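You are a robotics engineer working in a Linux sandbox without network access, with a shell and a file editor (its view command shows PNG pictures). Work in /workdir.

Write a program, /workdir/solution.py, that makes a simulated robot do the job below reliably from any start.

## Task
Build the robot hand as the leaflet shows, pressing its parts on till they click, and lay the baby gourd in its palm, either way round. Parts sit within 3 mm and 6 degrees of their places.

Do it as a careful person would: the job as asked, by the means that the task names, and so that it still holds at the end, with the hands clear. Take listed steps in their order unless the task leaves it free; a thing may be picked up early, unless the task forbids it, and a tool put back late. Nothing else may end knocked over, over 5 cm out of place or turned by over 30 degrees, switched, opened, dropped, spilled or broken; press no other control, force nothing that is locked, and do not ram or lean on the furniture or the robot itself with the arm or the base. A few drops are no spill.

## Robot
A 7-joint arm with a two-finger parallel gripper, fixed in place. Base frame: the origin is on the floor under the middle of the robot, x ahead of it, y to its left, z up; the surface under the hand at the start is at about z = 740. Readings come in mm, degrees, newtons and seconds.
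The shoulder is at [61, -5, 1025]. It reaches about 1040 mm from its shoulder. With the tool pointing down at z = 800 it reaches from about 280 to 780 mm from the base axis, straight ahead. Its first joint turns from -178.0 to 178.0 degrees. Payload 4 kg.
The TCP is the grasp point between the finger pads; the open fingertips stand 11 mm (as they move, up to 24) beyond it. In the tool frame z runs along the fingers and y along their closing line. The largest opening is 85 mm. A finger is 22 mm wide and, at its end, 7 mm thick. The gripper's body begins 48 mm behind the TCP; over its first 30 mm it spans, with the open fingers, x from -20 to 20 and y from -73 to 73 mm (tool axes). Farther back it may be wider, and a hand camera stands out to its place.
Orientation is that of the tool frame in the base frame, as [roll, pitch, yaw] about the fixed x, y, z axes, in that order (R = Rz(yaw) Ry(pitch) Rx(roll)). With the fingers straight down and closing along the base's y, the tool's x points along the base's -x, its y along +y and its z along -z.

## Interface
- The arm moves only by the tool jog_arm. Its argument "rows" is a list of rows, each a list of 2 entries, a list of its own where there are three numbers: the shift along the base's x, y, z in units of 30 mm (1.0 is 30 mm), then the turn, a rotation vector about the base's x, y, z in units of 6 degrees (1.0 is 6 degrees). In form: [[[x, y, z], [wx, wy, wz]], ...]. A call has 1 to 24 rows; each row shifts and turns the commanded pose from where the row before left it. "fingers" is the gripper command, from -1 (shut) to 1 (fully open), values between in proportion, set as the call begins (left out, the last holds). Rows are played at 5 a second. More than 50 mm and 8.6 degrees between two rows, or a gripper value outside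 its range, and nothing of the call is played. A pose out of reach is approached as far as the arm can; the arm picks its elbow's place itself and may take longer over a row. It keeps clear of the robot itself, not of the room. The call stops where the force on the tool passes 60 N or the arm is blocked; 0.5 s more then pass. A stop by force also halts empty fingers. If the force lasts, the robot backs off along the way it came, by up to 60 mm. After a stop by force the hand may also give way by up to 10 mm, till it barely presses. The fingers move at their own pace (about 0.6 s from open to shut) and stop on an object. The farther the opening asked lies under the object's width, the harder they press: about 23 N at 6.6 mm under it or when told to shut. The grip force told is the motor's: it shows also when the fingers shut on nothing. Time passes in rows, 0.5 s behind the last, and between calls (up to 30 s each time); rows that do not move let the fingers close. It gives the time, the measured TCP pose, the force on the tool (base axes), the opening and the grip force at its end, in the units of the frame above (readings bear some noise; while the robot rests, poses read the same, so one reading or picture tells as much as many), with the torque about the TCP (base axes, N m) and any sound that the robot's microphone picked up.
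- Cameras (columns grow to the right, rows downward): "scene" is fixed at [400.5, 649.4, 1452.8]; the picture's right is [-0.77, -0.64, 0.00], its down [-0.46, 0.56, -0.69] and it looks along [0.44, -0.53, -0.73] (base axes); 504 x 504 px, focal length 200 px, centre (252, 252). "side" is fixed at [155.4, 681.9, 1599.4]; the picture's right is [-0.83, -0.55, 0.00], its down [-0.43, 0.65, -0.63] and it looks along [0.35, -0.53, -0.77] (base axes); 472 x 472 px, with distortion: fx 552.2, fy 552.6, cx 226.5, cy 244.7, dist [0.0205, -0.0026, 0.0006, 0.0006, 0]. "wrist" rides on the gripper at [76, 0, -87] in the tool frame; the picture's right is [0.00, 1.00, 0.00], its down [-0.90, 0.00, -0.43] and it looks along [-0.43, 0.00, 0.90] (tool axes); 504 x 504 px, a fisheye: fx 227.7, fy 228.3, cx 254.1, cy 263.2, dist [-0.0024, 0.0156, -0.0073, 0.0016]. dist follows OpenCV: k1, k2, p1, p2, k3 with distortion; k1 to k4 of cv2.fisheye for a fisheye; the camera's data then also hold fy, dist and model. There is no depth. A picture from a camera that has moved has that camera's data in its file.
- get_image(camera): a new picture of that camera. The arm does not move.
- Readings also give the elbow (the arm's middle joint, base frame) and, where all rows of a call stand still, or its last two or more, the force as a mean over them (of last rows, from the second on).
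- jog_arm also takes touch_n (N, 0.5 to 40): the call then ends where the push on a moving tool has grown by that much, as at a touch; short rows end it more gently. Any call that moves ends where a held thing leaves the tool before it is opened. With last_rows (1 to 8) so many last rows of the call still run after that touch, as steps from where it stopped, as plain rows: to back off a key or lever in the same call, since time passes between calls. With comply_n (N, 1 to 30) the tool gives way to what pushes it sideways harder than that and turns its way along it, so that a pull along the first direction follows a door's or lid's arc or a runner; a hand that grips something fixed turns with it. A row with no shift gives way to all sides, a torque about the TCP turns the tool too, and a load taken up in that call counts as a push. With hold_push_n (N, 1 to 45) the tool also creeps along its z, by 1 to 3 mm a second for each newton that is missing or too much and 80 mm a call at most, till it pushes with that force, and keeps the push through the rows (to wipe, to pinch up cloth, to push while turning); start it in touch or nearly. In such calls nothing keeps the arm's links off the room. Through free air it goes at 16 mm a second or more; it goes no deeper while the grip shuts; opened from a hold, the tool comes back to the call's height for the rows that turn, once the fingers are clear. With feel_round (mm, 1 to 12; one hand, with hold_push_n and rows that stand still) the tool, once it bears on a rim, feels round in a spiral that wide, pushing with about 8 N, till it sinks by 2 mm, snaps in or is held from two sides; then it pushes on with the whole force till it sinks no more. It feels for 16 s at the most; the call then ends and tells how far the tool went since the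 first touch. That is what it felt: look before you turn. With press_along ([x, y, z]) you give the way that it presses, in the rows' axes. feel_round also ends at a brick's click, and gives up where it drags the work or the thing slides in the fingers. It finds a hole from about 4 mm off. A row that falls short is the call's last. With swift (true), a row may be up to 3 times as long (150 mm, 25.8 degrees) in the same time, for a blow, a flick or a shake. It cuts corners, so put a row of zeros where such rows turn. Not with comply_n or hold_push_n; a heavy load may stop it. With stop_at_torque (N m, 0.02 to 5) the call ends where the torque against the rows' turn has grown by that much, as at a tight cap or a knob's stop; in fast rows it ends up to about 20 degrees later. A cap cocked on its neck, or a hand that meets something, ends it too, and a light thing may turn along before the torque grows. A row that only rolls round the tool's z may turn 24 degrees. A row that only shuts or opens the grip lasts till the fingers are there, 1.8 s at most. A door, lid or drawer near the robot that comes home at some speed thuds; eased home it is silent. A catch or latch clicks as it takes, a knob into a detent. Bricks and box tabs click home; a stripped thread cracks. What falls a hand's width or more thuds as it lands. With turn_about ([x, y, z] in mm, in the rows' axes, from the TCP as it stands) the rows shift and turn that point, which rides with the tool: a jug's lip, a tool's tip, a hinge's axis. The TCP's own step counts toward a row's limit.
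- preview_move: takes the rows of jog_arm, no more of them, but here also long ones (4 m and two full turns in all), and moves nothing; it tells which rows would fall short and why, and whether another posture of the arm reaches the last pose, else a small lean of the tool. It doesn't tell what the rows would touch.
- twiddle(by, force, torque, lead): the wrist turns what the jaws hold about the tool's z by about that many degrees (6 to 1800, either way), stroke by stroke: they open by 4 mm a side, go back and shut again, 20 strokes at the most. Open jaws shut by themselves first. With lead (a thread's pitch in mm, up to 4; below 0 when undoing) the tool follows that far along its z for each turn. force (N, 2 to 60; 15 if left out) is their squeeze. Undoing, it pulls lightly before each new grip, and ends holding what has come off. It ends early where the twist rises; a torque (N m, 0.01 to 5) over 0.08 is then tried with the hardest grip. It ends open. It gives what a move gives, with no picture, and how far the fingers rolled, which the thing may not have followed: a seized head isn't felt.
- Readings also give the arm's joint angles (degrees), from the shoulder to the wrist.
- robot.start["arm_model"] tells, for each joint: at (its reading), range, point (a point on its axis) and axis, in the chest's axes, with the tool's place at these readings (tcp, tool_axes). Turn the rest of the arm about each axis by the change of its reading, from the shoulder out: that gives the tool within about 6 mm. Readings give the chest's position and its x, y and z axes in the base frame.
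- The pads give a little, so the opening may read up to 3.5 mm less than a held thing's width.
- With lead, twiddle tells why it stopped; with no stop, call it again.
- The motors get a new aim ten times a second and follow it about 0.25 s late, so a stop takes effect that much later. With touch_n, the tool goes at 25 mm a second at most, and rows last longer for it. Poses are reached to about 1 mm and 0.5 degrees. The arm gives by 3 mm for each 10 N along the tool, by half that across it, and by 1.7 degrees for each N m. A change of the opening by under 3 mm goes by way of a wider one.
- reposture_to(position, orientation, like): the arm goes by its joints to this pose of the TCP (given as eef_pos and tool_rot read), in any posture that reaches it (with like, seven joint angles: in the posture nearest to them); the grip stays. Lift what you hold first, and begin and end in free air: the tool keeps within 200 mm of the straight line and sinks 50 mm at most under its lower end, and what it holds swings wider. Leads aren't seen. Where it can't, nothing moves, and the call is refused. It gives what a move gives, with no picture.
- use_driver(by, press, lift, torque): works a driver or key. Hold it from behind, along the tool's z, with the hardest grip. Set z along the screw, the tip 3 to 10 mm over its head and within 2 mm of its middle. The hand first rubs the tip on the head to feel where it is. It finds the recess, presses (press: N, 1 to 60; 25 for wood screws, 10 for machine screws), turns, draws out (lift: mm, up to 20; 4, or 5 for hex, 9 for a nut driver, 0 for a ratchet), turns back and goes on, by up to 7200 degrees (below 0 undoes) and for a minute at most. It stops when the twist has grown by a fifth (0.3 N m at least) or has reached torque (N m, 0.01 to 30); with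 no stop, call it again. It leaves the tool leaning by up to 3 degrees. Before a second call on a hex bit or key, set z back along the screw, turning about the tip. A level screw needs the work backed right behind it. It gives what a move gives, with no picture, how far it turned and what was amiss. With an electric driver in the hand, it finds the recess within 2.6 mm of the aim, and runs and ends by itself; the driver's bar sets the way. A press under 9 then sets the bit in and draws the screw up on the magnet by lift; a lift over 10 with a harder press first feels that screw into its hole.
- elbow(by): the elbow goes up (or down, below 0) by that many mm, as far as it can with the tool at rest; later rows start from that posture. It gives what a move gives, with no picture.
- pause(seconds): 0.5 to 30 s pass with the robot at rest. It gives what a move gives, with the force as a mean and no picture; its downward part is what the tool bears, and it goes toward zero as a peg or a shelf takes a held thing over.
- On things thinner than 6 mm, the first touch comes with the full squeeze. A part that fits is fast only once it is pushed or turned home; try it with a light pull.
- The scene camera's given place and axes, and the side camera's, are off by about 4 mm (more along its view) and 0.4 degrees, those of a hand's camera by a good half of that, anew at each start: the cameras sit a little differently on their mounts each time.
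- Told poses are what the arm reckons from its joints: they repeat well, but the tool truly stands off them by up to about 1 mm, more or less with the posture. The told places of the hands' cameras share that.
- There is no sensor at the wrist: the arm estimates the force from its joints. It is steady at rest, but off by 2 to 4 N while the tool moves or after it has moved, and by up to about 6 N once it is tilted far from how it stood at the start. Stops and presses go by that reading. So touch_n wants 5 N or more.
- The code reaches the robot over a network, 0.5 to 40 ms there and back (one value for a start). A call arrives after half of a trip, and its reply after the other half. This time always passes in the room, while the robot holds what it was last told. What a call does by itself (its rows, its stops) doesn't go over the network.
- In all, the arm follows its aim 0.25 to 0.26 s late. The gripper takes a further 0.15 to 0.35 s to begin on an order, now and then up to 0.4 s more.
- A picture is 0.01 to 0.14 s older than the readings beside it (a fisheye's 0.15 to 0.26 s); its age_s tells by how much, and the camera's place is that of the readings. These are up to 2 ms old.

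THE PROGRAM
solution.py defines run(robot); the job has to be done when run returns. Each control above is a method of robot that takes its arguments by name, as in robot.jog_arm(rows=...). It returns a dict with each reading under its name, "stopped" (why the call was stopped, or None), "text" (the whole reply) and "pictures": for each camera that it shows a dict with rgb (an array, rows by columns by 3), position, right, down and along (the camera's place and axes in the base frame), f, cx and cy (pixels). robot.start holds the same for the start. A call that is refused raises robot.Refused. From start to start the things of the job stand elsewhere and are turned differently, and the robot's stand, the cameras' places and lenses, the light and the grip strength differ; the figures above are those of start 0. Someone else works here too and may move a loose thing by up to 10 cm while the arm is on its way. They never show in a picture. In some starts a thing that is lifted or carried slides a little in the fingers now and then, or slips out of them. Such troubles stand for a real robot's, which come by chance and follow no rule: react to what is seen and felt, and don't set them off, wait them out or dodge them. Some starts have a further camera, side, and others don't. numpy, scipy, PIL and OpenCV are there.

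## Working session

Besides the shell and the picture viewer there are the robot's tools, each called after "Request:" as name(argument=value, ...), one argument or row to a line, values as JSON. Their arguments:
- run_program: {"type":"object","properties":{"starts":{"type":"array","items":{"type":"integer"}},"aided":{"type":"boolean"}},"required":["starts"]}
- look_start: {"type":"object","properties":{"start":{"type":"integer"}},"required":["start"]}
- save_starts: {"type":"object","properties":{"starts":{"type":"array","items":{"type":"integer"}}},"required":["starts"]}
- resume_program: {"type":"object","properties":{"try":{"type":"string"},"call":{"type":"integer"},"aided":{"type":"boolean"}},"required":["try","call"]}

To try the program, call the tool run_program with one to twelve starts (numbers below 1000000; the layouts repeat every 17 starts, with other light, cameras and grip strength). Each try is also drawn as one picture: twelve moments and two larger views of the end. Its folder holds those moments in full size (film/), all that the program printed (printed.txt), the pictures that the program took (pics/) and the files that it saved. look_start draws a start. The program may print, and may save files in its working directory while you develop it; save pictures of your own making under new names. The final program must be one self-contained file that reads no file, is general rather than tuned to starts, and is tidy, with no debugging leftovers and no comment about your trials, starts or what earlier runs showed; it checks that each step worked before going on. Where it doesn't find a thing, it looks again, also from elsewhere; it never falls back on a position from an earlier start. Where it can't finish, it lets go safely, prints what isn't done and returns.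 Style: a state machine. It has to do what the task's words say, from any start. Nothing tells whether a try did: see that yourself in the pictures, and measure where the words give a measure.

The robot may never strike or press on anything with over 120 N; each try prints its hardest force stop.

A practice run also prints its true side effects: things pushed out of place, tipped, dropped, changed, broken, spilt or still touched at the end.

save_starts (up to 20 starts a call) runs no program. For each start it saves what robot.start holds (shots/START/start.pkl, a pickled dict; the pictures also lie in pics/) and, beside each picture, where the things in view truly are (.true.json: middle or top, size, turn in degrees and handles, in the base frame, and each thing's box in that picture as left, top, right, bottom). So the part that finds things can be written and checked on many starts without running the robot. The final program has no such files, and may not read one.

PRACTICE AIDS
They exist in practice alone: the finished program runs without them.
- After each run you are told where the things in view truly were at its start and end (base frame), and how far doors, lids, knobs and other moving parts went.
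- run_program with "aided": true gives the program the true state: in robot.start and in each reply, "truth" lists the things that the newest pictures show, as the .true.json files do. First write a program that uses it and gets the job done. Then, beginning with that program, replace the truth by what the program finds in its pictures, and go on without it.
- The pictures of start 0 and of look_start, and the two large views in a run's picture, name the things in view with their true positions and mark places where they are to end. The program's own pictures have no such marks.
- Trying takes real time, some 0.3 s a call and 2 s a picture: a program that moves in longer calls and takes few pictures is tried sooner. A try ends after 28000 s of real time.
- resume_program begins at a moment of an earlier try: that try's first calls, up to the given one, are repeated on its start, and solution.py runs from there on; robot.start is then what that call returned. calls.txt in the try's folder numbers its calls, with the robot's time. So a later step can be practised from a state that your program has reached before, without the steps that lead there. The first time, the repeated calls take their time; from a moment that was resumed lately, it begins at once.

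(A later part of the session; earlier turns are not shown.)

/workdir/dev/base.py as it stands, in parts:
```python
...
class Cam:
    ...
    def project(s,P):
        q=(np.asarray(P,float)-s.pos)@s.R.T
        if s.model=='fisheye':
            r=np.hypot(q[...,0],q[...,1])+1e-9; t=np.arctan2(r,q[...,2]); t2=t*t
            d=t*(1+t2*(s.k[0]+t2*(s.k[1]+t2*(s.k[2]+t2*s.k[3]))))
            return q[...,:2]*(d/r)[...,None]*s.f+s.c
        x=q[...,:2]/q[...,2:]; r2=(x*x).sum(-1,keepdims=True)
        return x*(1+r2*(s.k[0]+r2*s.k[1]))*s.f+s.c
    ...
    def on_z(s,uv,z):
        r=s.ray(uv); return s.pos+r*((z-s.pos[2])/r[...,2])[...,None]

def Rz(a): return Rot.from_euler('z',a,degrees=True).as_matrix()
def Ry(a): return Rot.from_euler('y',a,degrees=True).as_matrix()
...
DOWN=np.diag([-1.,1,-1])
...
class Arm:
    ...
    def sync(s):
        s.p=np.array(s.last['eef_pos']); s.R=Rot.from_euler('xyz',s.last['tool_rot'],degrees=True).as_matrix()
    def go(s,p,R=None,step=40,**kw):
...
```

View /workdir/v/l1.png

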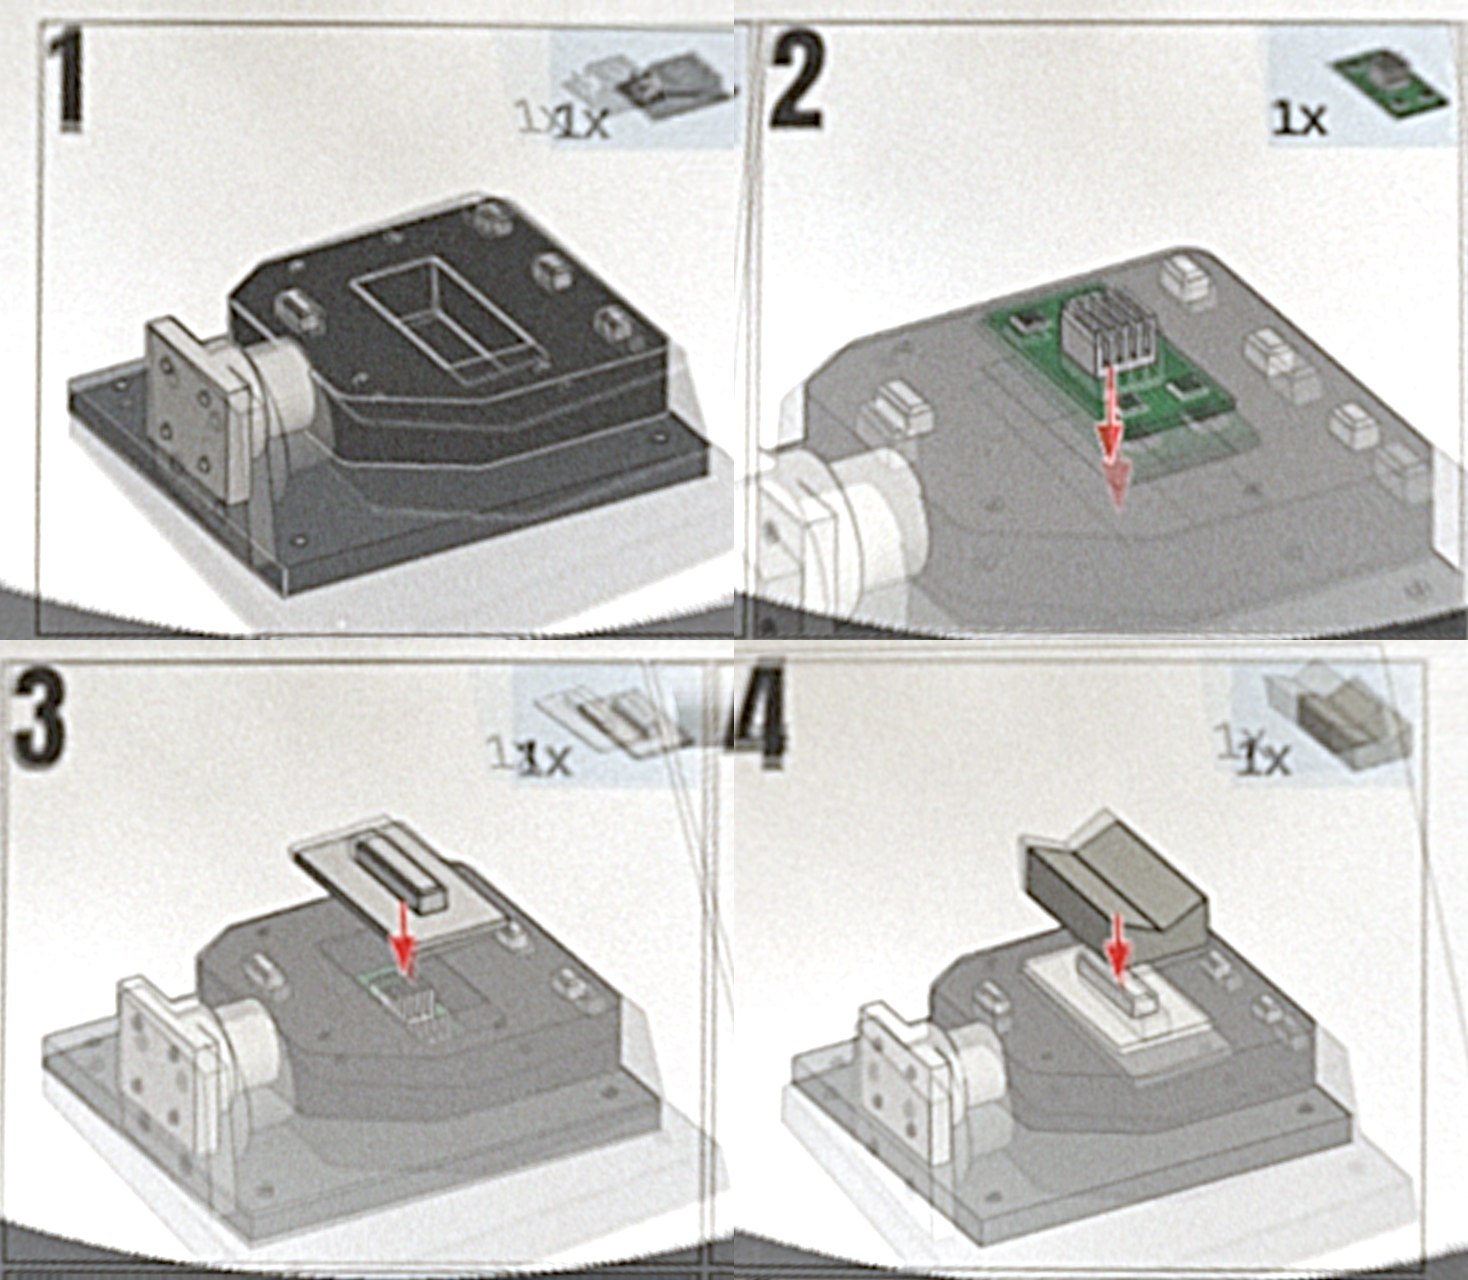

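View /workdir/v/l2.png

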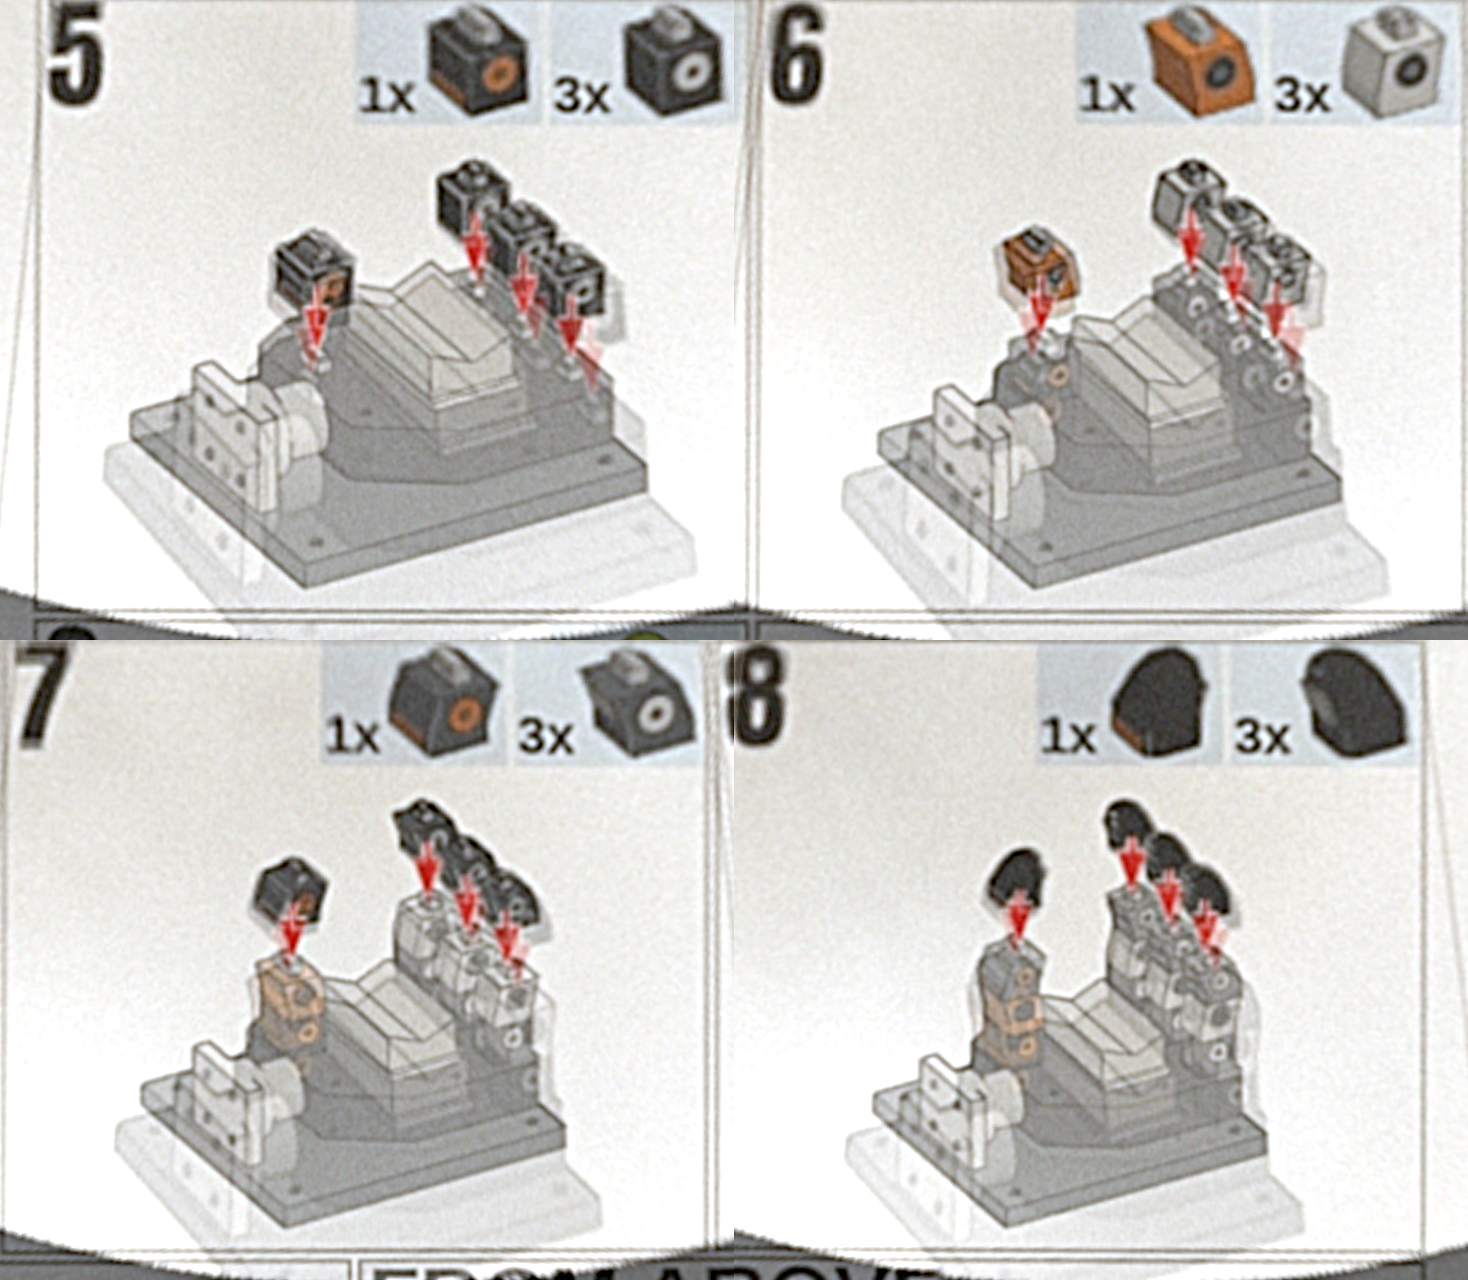

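View /workdir/v/l3.png

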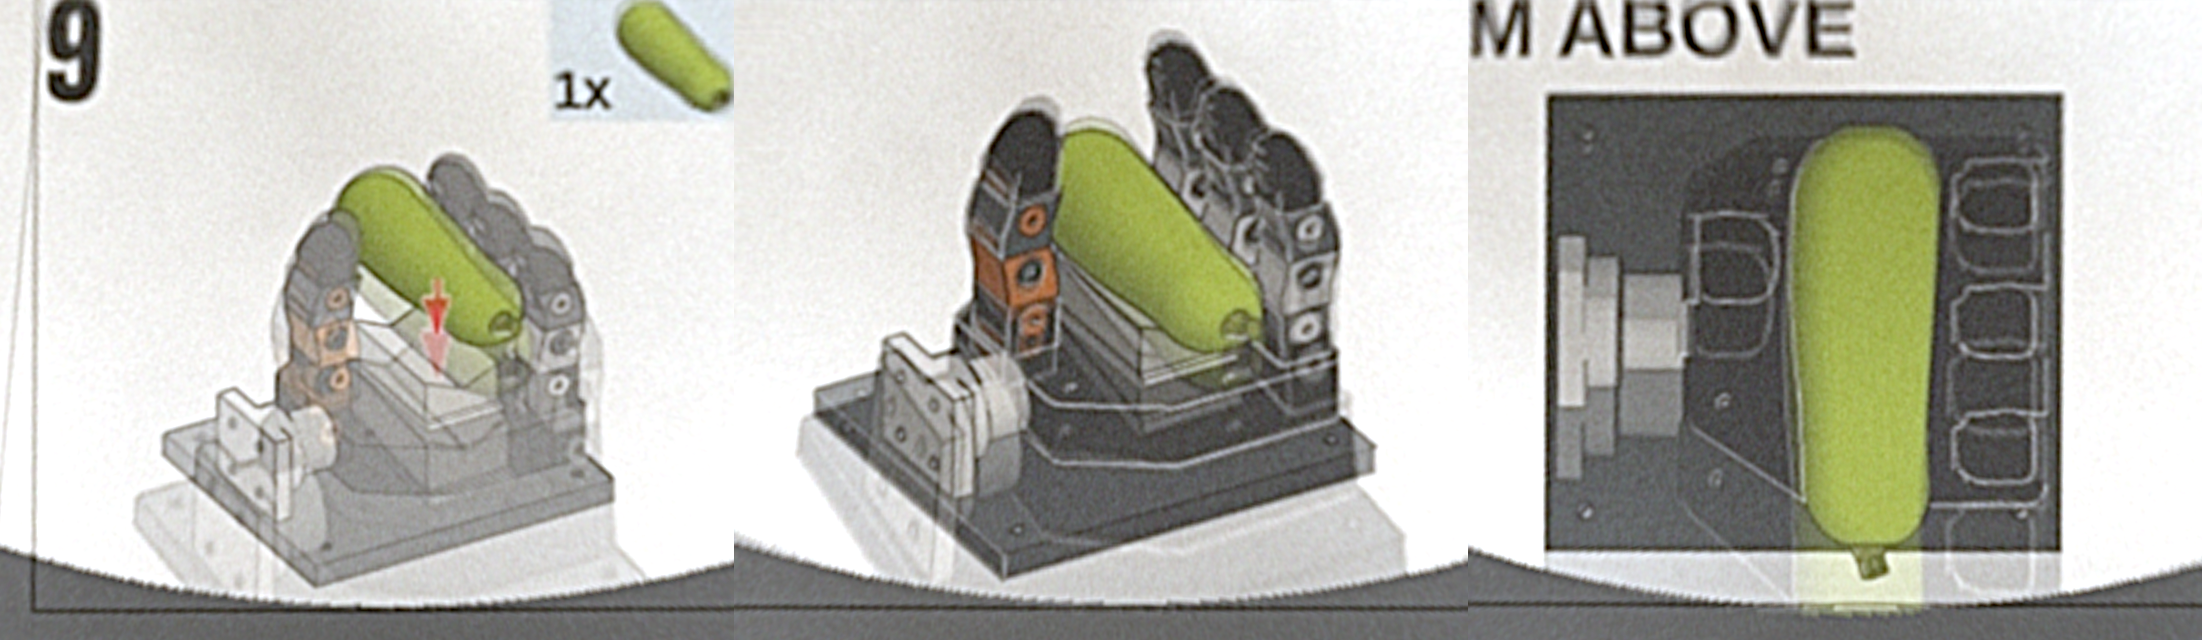

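```bash
cd /workdir; cat >> dev/base.py <<'EOF'
def wrap(a): return (a+180)%360-180
def heading(R):
    # twist of the tool about the vertical: direction in which the camera stands off
    q=Rot.from_matrix(R@DOWN.T).as_quat(); return wrap(np.degrees(2*np.arctan2(q[2],q[3]))+180)
def azim(p): return np.degrees(np.arctan2(p[1],p[0]-60))
def travel(a,p,R,zs=930):
    p=np.array(p,float)
    j=a.last['joint angles']
    h0=heading(a.R); rel0=j[6]+wrap(h0-azim(a.p)-j[6])
    rel1=wrap(heading(R)-azim(p))
    dh=rel1-rel0+azim(p)-azim(a.p)
    far=np.linalg.norm((p-a.p)[:2])>5 or abs(dh)>5
    if far and a.p[2]<zs-5: a.go([a.p[0],a.p[1],zs])
    q=np.array([p[0],p[1],max(zs,p[2])]) if far else p
    S0=Rz(-h0)@a.R; S1=Rz(-heading(R))@R; w=Rot.from_matrix(S1@S0.T).as_rotvec()
    n=int(max(np.linalg.norm(q-a.p)/40,(abs(dh)+np.degrees(np.linalg.norm(w)))/8)+1)
    rows=[]; Rp=a.R
    for i in range(1,n+1):
        Ri=Rz(h0+dh*i/n)@Rot.from_rotvec(w*i/n).as_matrix()@S0
        rows.append([((q-a.p)/n/30).tolist(),(Rot.from_matrix(Ri@Rp.T).as_rotvec(degrees=True)/6).tolist()]); Rp=Ri
    for k in range(0,n,24):
        a.last=a.r.jog_arm(rows=rows[k:k+24])
        if a.last['stopped']: print('stopped',a.last['stopped'])
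    a.sync(); a.go(p,R)
    e=np.linalg.norm(a.p-p)
    if e>3: print('short',e,a.last['joint angles'])
def tool(h,tilt=0):
    return Rz(h+180)@Ry(-tilt)@DOWN
EOF
python3 -c "
exec(open('dev/base.py').read())
d=pickle.load(open('shots/0/start.pkl','rb'))
c=Cam(d['pictures']['side'])
print(c.on_z([[247.6,95],[293.6,92],[236.6,141],[205,161]],755),c.on_z([[346,146],[152,340],[156,316]],764))
"
cat dev/base.py > solution.py; cat >> solution.py <<'EOF'
def run(robot):
    a=Arm(robot); out=[]
    print(robot.preview_move(rows=[[[20,0,0],[0,0,0]]]))
    print(robot.preview_move(rows=[[[2,0,0],[0,0,0]],[[0,0,0],[0,0,-20]]]))
    print(robot.preview_move(rows=[[[2,0,0],[0,0,0]],[[0,0,0],[0,0,20]]]))
    def shot(name):
        robot.pause(seconds=0.5)
        r=robot.get_image(camera='wrist'); r['name']=name; out.append(r)
        if len(out)==1: print({k:v for k,v in r.items() if k!='pictures'})
        r['last']=a.last
    things=dict(fm=(491,505,756),fl=(348,389,756),fu=(362,276,755),ft=(643,271,756),cover=(354,-60,749),board=(554,-135,757),gourd=(448,-166,772),tm=(457,-298,765),pad=(423,-465,751),tu=(657,-447,755),tl=(750,-378,755),tt=(684,-174,756))
    for h in [-160,-110,-60,-10,40,90,140]:
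        R=tool(h); travel(a,np.array([530,60,850])-R[:,0]*20,R,zs=850); shot('stand')
        travel(a,np.array([530,60,960])-R[:,0]*20,R,zs=850); shot('standfar')
    for c in [(570,20),(570,100),(480,80),(530,60)]:
      for h in [90,0,-90]:
        R=tool(h); travel(a,np.array([*c,825])-R[:,0]*50,R,zs=825); shot('standnear')
    sg=1
    for n,c in things.items():
        c=np.array(c,float); az=azim(c); first=True
        for k,h in enumerate([-150,-90,-30,30,90,150][::sg]):
            R=tool(az+h); z=c[2]+(52 if n in('gourd','tm','board','cover') else 36)
            if n in ('cover','board'): z=822
            p=np.array([c[0],c[1],z])
            for off in ([-25,55] if k%2 else [-25]):
                travel(a,p-R[:,0]*off,R,zs=900 if first else z); shot(n); first=False
        sg=-sg
        print(n,a.last['joint angles'])
    pickle.dump(out,open('out.pkl','wb'))
EOF
```

```text
[[ 761.62895502 -334.27984707  755.        ]
 [ 670.31599186 -409.75099665  755.        ]
 [ 688.52896281 -169.00834929  755.        ]
 [ 710.78938367  -71.85695924  755.        ]] [[ 464.29248979 -283.19739107  764.        ]
 [ 522.40858626  357.38455164  764.        ]
 [ 546.37705933  315.66238873  764.        ]]
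```

```bash
cd /workdir; sed -i 's/tm=(457,-298,765)/tm=(464,-285,765)/; s/tu=(657,-447,755),tl=(750,-378,755),tt=(684,-174,756)/tu=(670,-412,755),tl=(762,-336,755),tt=(689,-171,756)/' solution.py
```

```text
(no output)
```

Request:
run_program(
  starts=[0],
  aided=true,
)

```text
start 0: the program ran to its end; ended at 538 s after 551 calls; force stops 0; side effects: none; picture: runs/004_start0/film.png
truly, at the start (base frame, mm): robot hand stand middle [514.0, 60.0, 772.0], turned -91.0 degrees; palm pad middle [423.0, -465.0, 751.0], turned 159.0 degrees; baby gourd middle [448.0, -166.0, 772.0], turned -90.0 degrees; driver board middle [554.0, -135.0, 757.0], turned -32.0 degrees; palm cover middle [354.0, -60.0, 749.0], turned 107.0 degrees; finger motor middle [491.0, 505.0, 756.0], turned -151.0 degrees; finger lower link middle [487.0, 187.0, 765.0], turned -142.0 degrees; finger upper link middle [362.0, 276.0, 755.0], turned -76.0 degrees; finger tip middle [643.0, 271.0, 756.0], turned 94.0 degrees; finger motor middle [350.0, 57.0, 756.0], turned 139.0 degrees; finger lower link middle [769.0, 341.0, 756.0], turned -15.0 degrees; finger upper link middle [342.0, 109.0, 755.0], turned -8.0 degrees; finger tip middle [548.0, 313.0, 765.0], turned -91.0 degrees; finger motor middle [711.0, -74.0, 756.0], turned -149.0 degrees; finger lower link middle [348.0, 389.0, 756.0], turned 68.0 degrees; finger upper link middle [361.0, 183.0, 755.0], turned -175.0 degrees
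truly, at the end (base frame, mm): robot hand stand middle [514.0, 60.0, 772.0], turned -91.0 degrees; palm pad middle [423.0, -465.0, 751.0], turned 159.0 degrees; baby gourd middle [448.0, -166.0, 772.0], turned -90.0 degrees; driver board middle [554.0, -135.0, 757.0], turned -32.0 degrees; palm cover middle [354.0, -60.0, 749.0], turned 107.0 degrees; finger motor middle [491.0, 505.0, 756.0], turned -151.0 degrees; finger lower link middle [487.0, 187.0, 765.0], turned -142.0 degrees; finger upper link middle [362.0, 276.0, 755.0], turned -76.0 degrees; finger tip middle [643.0, 271.0, 756.0], turned 94.0 degrees; finger motor middle [350.0, 57.0, 756.0], turned 139.0 degrees; finger lower link middle [769.0, 341.0, 756.0], turned -15.0 degrees; finger upper link middle [342.0, 109.0, 755.0], turned -8.0 degrees; finger tip middle [548.0, 313.0, 765.0], turned -91.0 degrees; finger motor middle [711.0, -74.0, 756.0], turned -149.0 degrees; finger lower link middle [348.0, 389.0, 756.0], turned 68.0 degrees; finger upper link middle [361.0, 183.0, 755.0], turned -175.0 degrees
'centre': [350.0, 57.0, 756.0], 'size': [24.0, 24.0, 32.0], 'yaw': 139.0, 'tilt': 0, 'foot_top_z': [740.0, 772.0]}, {'name': 'finger lower link', 'centre': [769.0, 341.0, 756.0], 'size': [24.0, 28.0, 33.0], 'yaw': -15.0, 'tilt': 0, 'foot_top_z': [740.0, 773.0]}, {'name': 'finger upper link', 'centre': [342.0, 109.0, 755.0], 'size': [24.0, 29.0, 31.0], 'yaw': -8.0, 'tilt': 0, 'foot_top_z': [740.0, 771.0]}, {'name': 'finger tip', 'centre': [548.0, 313.0, 765.0], 'size': [24.0, 28.0, 32.0], 'yaw': -91.0, 'tilt': 0, 'foot_top_z': [749.0, 781.0]}, {'name': 'finger motor', 'centre': [711.0, -74.0, 756.0], 'size': [24.0, 24.0, 32.0], 'yaw': -149.0, 'tilt': 0, 'foot_top_z': [740.0, 772.0]}, {'name': 'finger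 lower link', 'centre': [348.0, 389.0, 756.0], 'size': [24.0, 28.0, 33.0], 'yaw': 68.0, 'tilt': 0, 'foot_top_z': [740.0, 773.0]}, {'name': 'finger upper link', 'centre': [361.0, 183.0, 755.0], 'size': [24.0, 29.0, 31.0], 'yaw': -175.0, 'tilt': 0, 'foot_top_z': [740.0, 771.0]}], 'name': 'stand'}
fm [40.9, 75.3, -36.2, 26.4, 35.6, 82.9, 143.0]
fl [79.0, 50.8, 39.8, 88.9, -37.9, 54.0, -123.4]
fu [13.7, 47.1, -40.3, 102.0, 40.8, 46.8, 117.8]
ft [35.1, 68.1, 28.3, 39.8, -27.1, 76.1, -142.0]
cover [-49.3, 35.6, -46.5, 121.3, 40.9, 40.2, 113.7]
board [5.7, 49.2, 34.0, 80.7, -29.9, 58.7, -130.7]
gourd [-54.6, 46.3, -45.8, 98.3, 40.5, 52.9, 118.9]
tm [-11.9, 48.5, 36.9, 85.4, -32.9, 56.7, -127.4]
pad [-67.4, 63.0, -32.5, 58.0, 31.6, 66.5, 135.7]
short 3.229315682886011 [-32.5, 83.8, -23.3, 1.8, 23.1, 94.1, 87.8]
short 8.98862057667255 [-37.9, 83.9, -14.7, 1.1, 14.5, 94.3, 93.4]
short 42.72618309520219 [-36.1, 83.4, -4.9, 1.9, 5.1, 93.4, 70.3]
short 18.822100782154862 [-35.2, 83.2, 16.2, 1.7, -15.4, 93.5, 34.9]
short 59.14841288511032 [-32.6, 83.0, 79.9, 2.1, -79.9, 96.5, -149.3]
tu [-32.6, 83.0, 79.9, 2.1, -79.9, 96.5, -149.3]
short 80.417227411145 [-30.6, 80.5, 78.8, 1.6, -78.7, 98.0, -149.4]
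short 68.75884034045048 [-29.3, 81.0, 84.5, 2.5, -84.4, 97.1, -138.4]
short 109.9781569493515 [-27.7, 81.4, 86.7, 1.4, -86.6, 96.4, -130.3]
short 65.93846962943951 [-27.1, 81.8, 90.3, 2.3, -90.6, 95.6, -115.3]
short 73.40922900655971 [-26.8, 82.0, 91.6, 2.3, -92.6, 95.1, -99.7]
short 60.02382935919265 [-25.0, 83.7, 127.7, 1.3, -127.4, 96.2, 41.6]
short 26.624679875741478 [-24.5, 83.6, 124.0, 1.2, -124.5, 95.7, 79.2]
short 86.24010252380478 [-24.6, 83.6, 123.5, 1.1, -124.0, 95.1, 84.8]
tl [-24.6, 83.6, 123.5, 1.1, -124.0, 95.1, 84.8]
tt [-0.7, 73.3, 52.4, 35.5, -50.0, 83.7, -137.1]
```

```bash
cd /workdir; cut -c1-700 runs/004_start0/printed.txt; ls -la runs/004_start0
```

```text
{'stopped': None, 'text': 'would fall short: row 1 (row 1: the arm is stretched; short by 333.0 mm and 0.0 degrees; no clear posture reaches the last pose from here)', 'would fall short': 'row 1 (row 1: the arm is stretched; short by 333.0 mm and 0.0 degrees; no clear posture reaches the last pose from here)', 'truth': [{'name': 'robot hand stand', 'centre': [514.0, 60.0, 772.0], 'size': [160.0, 180.0, 64.0], 'yaw': -91.0, 'tilt': 0, 'foot_top_z': [740.0, 804.0]}, {'name': 'palm pad', 'centre': [423.0, -465.0, 751.0], 'size': [76.0, 44.0, 22.0], 'yaw': 159.0, 'tilt': 0, 'foot_top_z': [740.0, 762.0]}, {'name': 'baby gourd', 'centre': [448.0, -166.0, 772.0], 'size': [158.0, 52.0, 49.0], 'yaw':
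{'stopped': None, 'text': 'would fall short: row 2 (row 2: joint 6, 7 at its end (1 is at the shoulder); short by 2.0 mm and 54.0 degrees; another posture of the arm reaches the last pose)', 'would fall short': 'row 2 (row 2: joint 6, 7 at its end (1 is at the shoulder); short by 2.0 mm and 54.0 degrees; another posture of the arm reaches the last pose)', 'truth': [{'name': 'robot hand stand', 'centre': [514.0, 60.0, 772.0], 'size': [160.0, 180.0, 64.0], 'yaw': -91.0, 'tilt': 0, 'foot_top_z': [740.0, 804.0]}, {'name': 'palm pad', 'centre': [423.0, -465.0, 751.0], 'size': [76.0, 44.0, 22.0], 'yaw': 159.0, 'tilt': 0, 'foot_top_z': [740.0, 762.0]}, {'name': 'baby gourd', 'centre': [448.0, -166.
{'stopped': None, 'text': 'every row is in reach', 'every row is in reach': '', 'truth': [{'name': 'robot hand stand', 'centre': [514.0, 60.0, 772.0], 'size': [160.0, 180.0, 64.0], 'yaw': -91.0, 'tilt': 0, 'foot_top_z': [740.0, 804.0]}, {'name': 'palm pad', 'centre': [423.0, -465.0, 751.0], 'size': [76.0, 44.0, 22.0], 'yaw': 159.0, 'tilt': 0, 'foot_top_z': [740.0, 762.0]}, {'name': 'baby gourd', 'centre': [448.0, -166.0, 772.0], 'size': [158.0, 52.0, 49.0], 'yaw': -90.0, 'tilt': 3, 'foot_top_z': [744.0, 801.0]}, {'name': 'driver board', 'centre': [554.0, -135.0, 757.0], 'size': [71.0, 35.0, 17.0], 'yaw': -32.0, 'tilt': 0, 'foot_top_z': [749.0, 766.0]}, {'name': 'palm cover', 'centre': [354.0
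{'stopped': None, 'text': 'taken', 'taken': '', 'truth': [{'name': 'robot hand stand', 'centre': [514.0, 60.0, 772.0], 'size': [160.0, 180.0, 64.0], 'yaw': -91.0, 'tilt': 0, 'foot_top_z': [740.0, 804.0]}, {'name': 'palm pad', 'centre': [423.0, -465.0, 751.0], 'size': [76.0, 44.0, 22.0], 'yaw': 159.0, 'tilt': 0, 'foot_top_z': [740.0, 762.0]}, {'name': 'baby gourd', 'centre': [448.0, -166.0, 772.0], 'size': [158.0, 52.0, 49.0], 'yaw': -90.0, 'tilt': 3, 'foot_top_z': [744.0, 801.0]}, {'name': 'driver board', 'centre': [554.0, -135.0, 757.0], 'size': [71.0, 35.0, 17.0], 'yaw': -32.0, 'tilt': 0, 'foot_top_z': [749.0, 766.0]}, {'name': 'palm cover', 'centre': [354.0, -60.0, 749.0], 'size': [84.0, 
fm [40.9, 75.3, -36.2, 26.4, 35.6, 82.9, 143.0]
fl [79.0, 50.8, 39.8, 88.9, -37.9, 54.0, -123.4]
fu [13.7, 47.1, -40.3, 102.0, 40.8, 46.8, 117.8]
ft [35.1, 68.1, 28.3, 39.8, -27.1, 76.1, -142.0]
cover [-49.3, 35.6, -46.5, 121.3, 40.9, 40.2, 113.7]
board [5.7, 49.2, 34.0, 80.7, -29.9, 58.7, -130.7]
gourd [-54.6, 46.3, -45.8, 98.3, 40.5, 52.9, 118.9]
tm [-11.9, 48.5, 36.9, 85.4, -32.9, 56.7, -127.4]
pad [-67.4, 63.0, -32.5, 58.0, 31.6, 66.5, 135.7]
short 3.229315682886011 [-32.5, 83.8, -23.3, 1.8, 23.1, 94.1, 87.8]
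short 8.98862057667255 [-37.9, 83.9, -14.7, 1.1, 14.5, 94.3, 93.4]
short 42.72618309520219 [-36.1, 83.4, -4.9, 1.9, 5.1, 93.4, 70.3]
short 18.822100782154862 [-35.2, 83.2, 16.2, 1.7, -15.4, 93.5, 34.9]
short 59.14841288511032 [-32.6, 83.0, 79.9, 2.1, -79.9, 96.5, -149.3]
tu [-32.6, 83.0, 79.9, 2.1, -79.9, 96.5, -149.3]
short 80.417227411145 [-30.6, 80.5, 78.8, 1.6, -78.7, 98.0, -149.4]
short 68.75884034045048 [-29.3, 81.0, 84.5, 2.5, -84.4, 97.1, -138.4]
short 109.9781569493515 [-27.7, 81.4, 86.7, 1.4, -86.6, 96.4, -130.3]
short 65.93846962943951 [-27.1, 81.8, 90.3, 2.3, -90.6, 95.6, -115.3]
short 73.40922900655971 [-26.8, 82.0, 91.6, 2.3, -92.6, 95.1, -99.7]
short 60.02382935919265 [-25.0, 83.7, 127.7, 1.3, -127.4, 96.2, 41.6]
short 26.624679875741478 [-24.5, 83.6, 124.0, 1.2, -124.5, 95.7, 79.2]
short 86.24010252380478 [-24.6, 83.6, 123.5, 1.1, -124.0, 95.1, 84.8]
tl [-24.6, 83.6, 123.5, 1.1, -124.0, 95.1, 84.8]
tt [-0.7, 73.3, 52.4, 35.5, -50.0, 83.7, -137.1]
total 101428
drwxr-xr-x 4 agent agent      4096 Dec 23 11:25 .
drwxr-xr-x 5 agent agent      4096 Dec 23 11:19 ..
-rw-r--r-- 1 agent agent     10817 Jan  1  1970 calls.txt
drwxr-xr-x 2 agent agent      4096 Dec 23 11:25 film
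-rw-r--r-- 1 agent agent    840315 Jan  1  1970 film.png
-rw-r--r-- 1 agent agent 102958963 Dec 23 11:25 out.pkl
drwxr-xr-x 2 agent agent     12288 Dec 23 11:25 pics
-rw-r--r-- 1 agent agent     11599 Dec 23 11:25 printed.txt
-rw-r--r-- 1 agent agent      5379 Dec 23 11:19 solution.py
```

```bash
cd /workdir; cat > dev/vw.py <<'EOF'
exec(open('/workdir/dev/base.py').read())
def crop(cam,c,half=28,n=280,gamma=0.6):
    c=np.array(c,float); z=c-cam.pos; z/=np.linalg.norm(z)
    x=cam.R[0]-z*(cam.R[0]@z); x/=np.linalg.norm(x); x=-x; y=np.cross(z,x)
    u,v=np.meshgrid(np.linspace(-half,half,n),np.linspace(-half,half,n))
    uv=cam.project(c+u[...,None]*x+v[...,None]*y).astype(np.float32)
    im=cv2.remap(cam.rgb[...,::-1],uv,None,cv2.INTER_CUBIC)
    return (255*(im/255.)**gamma).astype(np.uint8)
def grid(ims,w):
    ims=list(ims)
    while len(ims)%w: ims.append(np.zeros_like(ims[0]))
    return np.vstack([np.hstack(ims[i:i+w]) for i in range(0,len(ims),w)])
things=dict(fm=(491,505,756),fl=(348,389,756),fu=(362,276,755),ft=(643,271,756),cover=(354,-60,749),board=(554,-135,757),gourd=(448,-166,772),tm=(464,-285,765),pad=(423,-465,751),tu=(670,-412,755),tl=(762,-336,755),tt=(689,-171,756))
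EOF
python3 -c "
exec(open('dev/vw.py').read())
o=pickle.load(open('runs/004_start0/out.pkl','rb'))
for f,ns in [('a',['fm','fl','fu','ft']),('b',['tm','tl','tu','tt'])]:
  ims=[]
  for n in ns:
    ims+=[crop(Cam(r['pictures']['wrist']),things[n],26,240) for r in o if r['name']==n]
  cv2.imwrite(f'v/{f}.png',grid(ims,6))
print([r['name'] for r in o])
cv2.imwrite('v/c.png',grid([(255*(cv2.resize(o[i]['pictures']['wrist']['rgb'][::-1,::-1,::-1],None,fx=1.5,fy=1.5,interpolation=cv2.INTER_CUBIC)/255)**0.6).astype(np.uint8) for i in [0,6,15,24]],2))
"
```

```text
['stand', 'standfar', 'stand', 'standfar', 'stand', 'standfar', 'stand', 'standfar', 'stand', 'standfar', 'stand', 'standfar', 'stand', 'standfar', 'standnear', 'standnear', 'standnear', 'standnear', 'standnear', 'standnear', 'standnear', 'standnear', 'standnear', 'standnear', 'standnear', 'standnear', 'fm', 'fm', 'fm', 'fm', 'fm', 'fm', 'fm', 'fm', 'fm', 'fl', 'fl', 'fl', 'fl', 'fl', 'fl', 'fl', 'fl', 'fl', 'fu', 'fu', 'fu', 'fu', 'fu', 'fu', 'fu', 'fu', 'fu', 'ft', 'ft', 'ft', 'ft', 'ft', 'ft', 'ft', 'ft', 'ft', 'cover', 'cover', 'cover', 'cover', 'cover', 'cover', 'cover', 'cover', 'cover', 'board', 'board', 'board', 'board', 'board', 'board', 'board', 'board', 'board', 'gourd', 'gourd', 'gourd', 'gourd', 'gourd', 'gourd', 'gourd', 'gourd', 'gourd', 'tm', 'tm', 'tm', 'tm', 'tm', 'tm', 'tm', 'tm', 'tm', 'pad', 'pad', 'pad', 'pad', 'pad', 'pad', 'pad', 'pad', 'pad', 'tu', 'tu', 'tu', 'tu', 'tu', 'tu', 'tu', 'tu', 'tu', 'tl', 'tl', 'tl', 'tl', 'tl', 'tl', 'tl', 'tl', 'tl', 'tt', 'tt', 'tt', 'tt', 'tt', 'tt', 'tt', 'tt', 'tt']
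```

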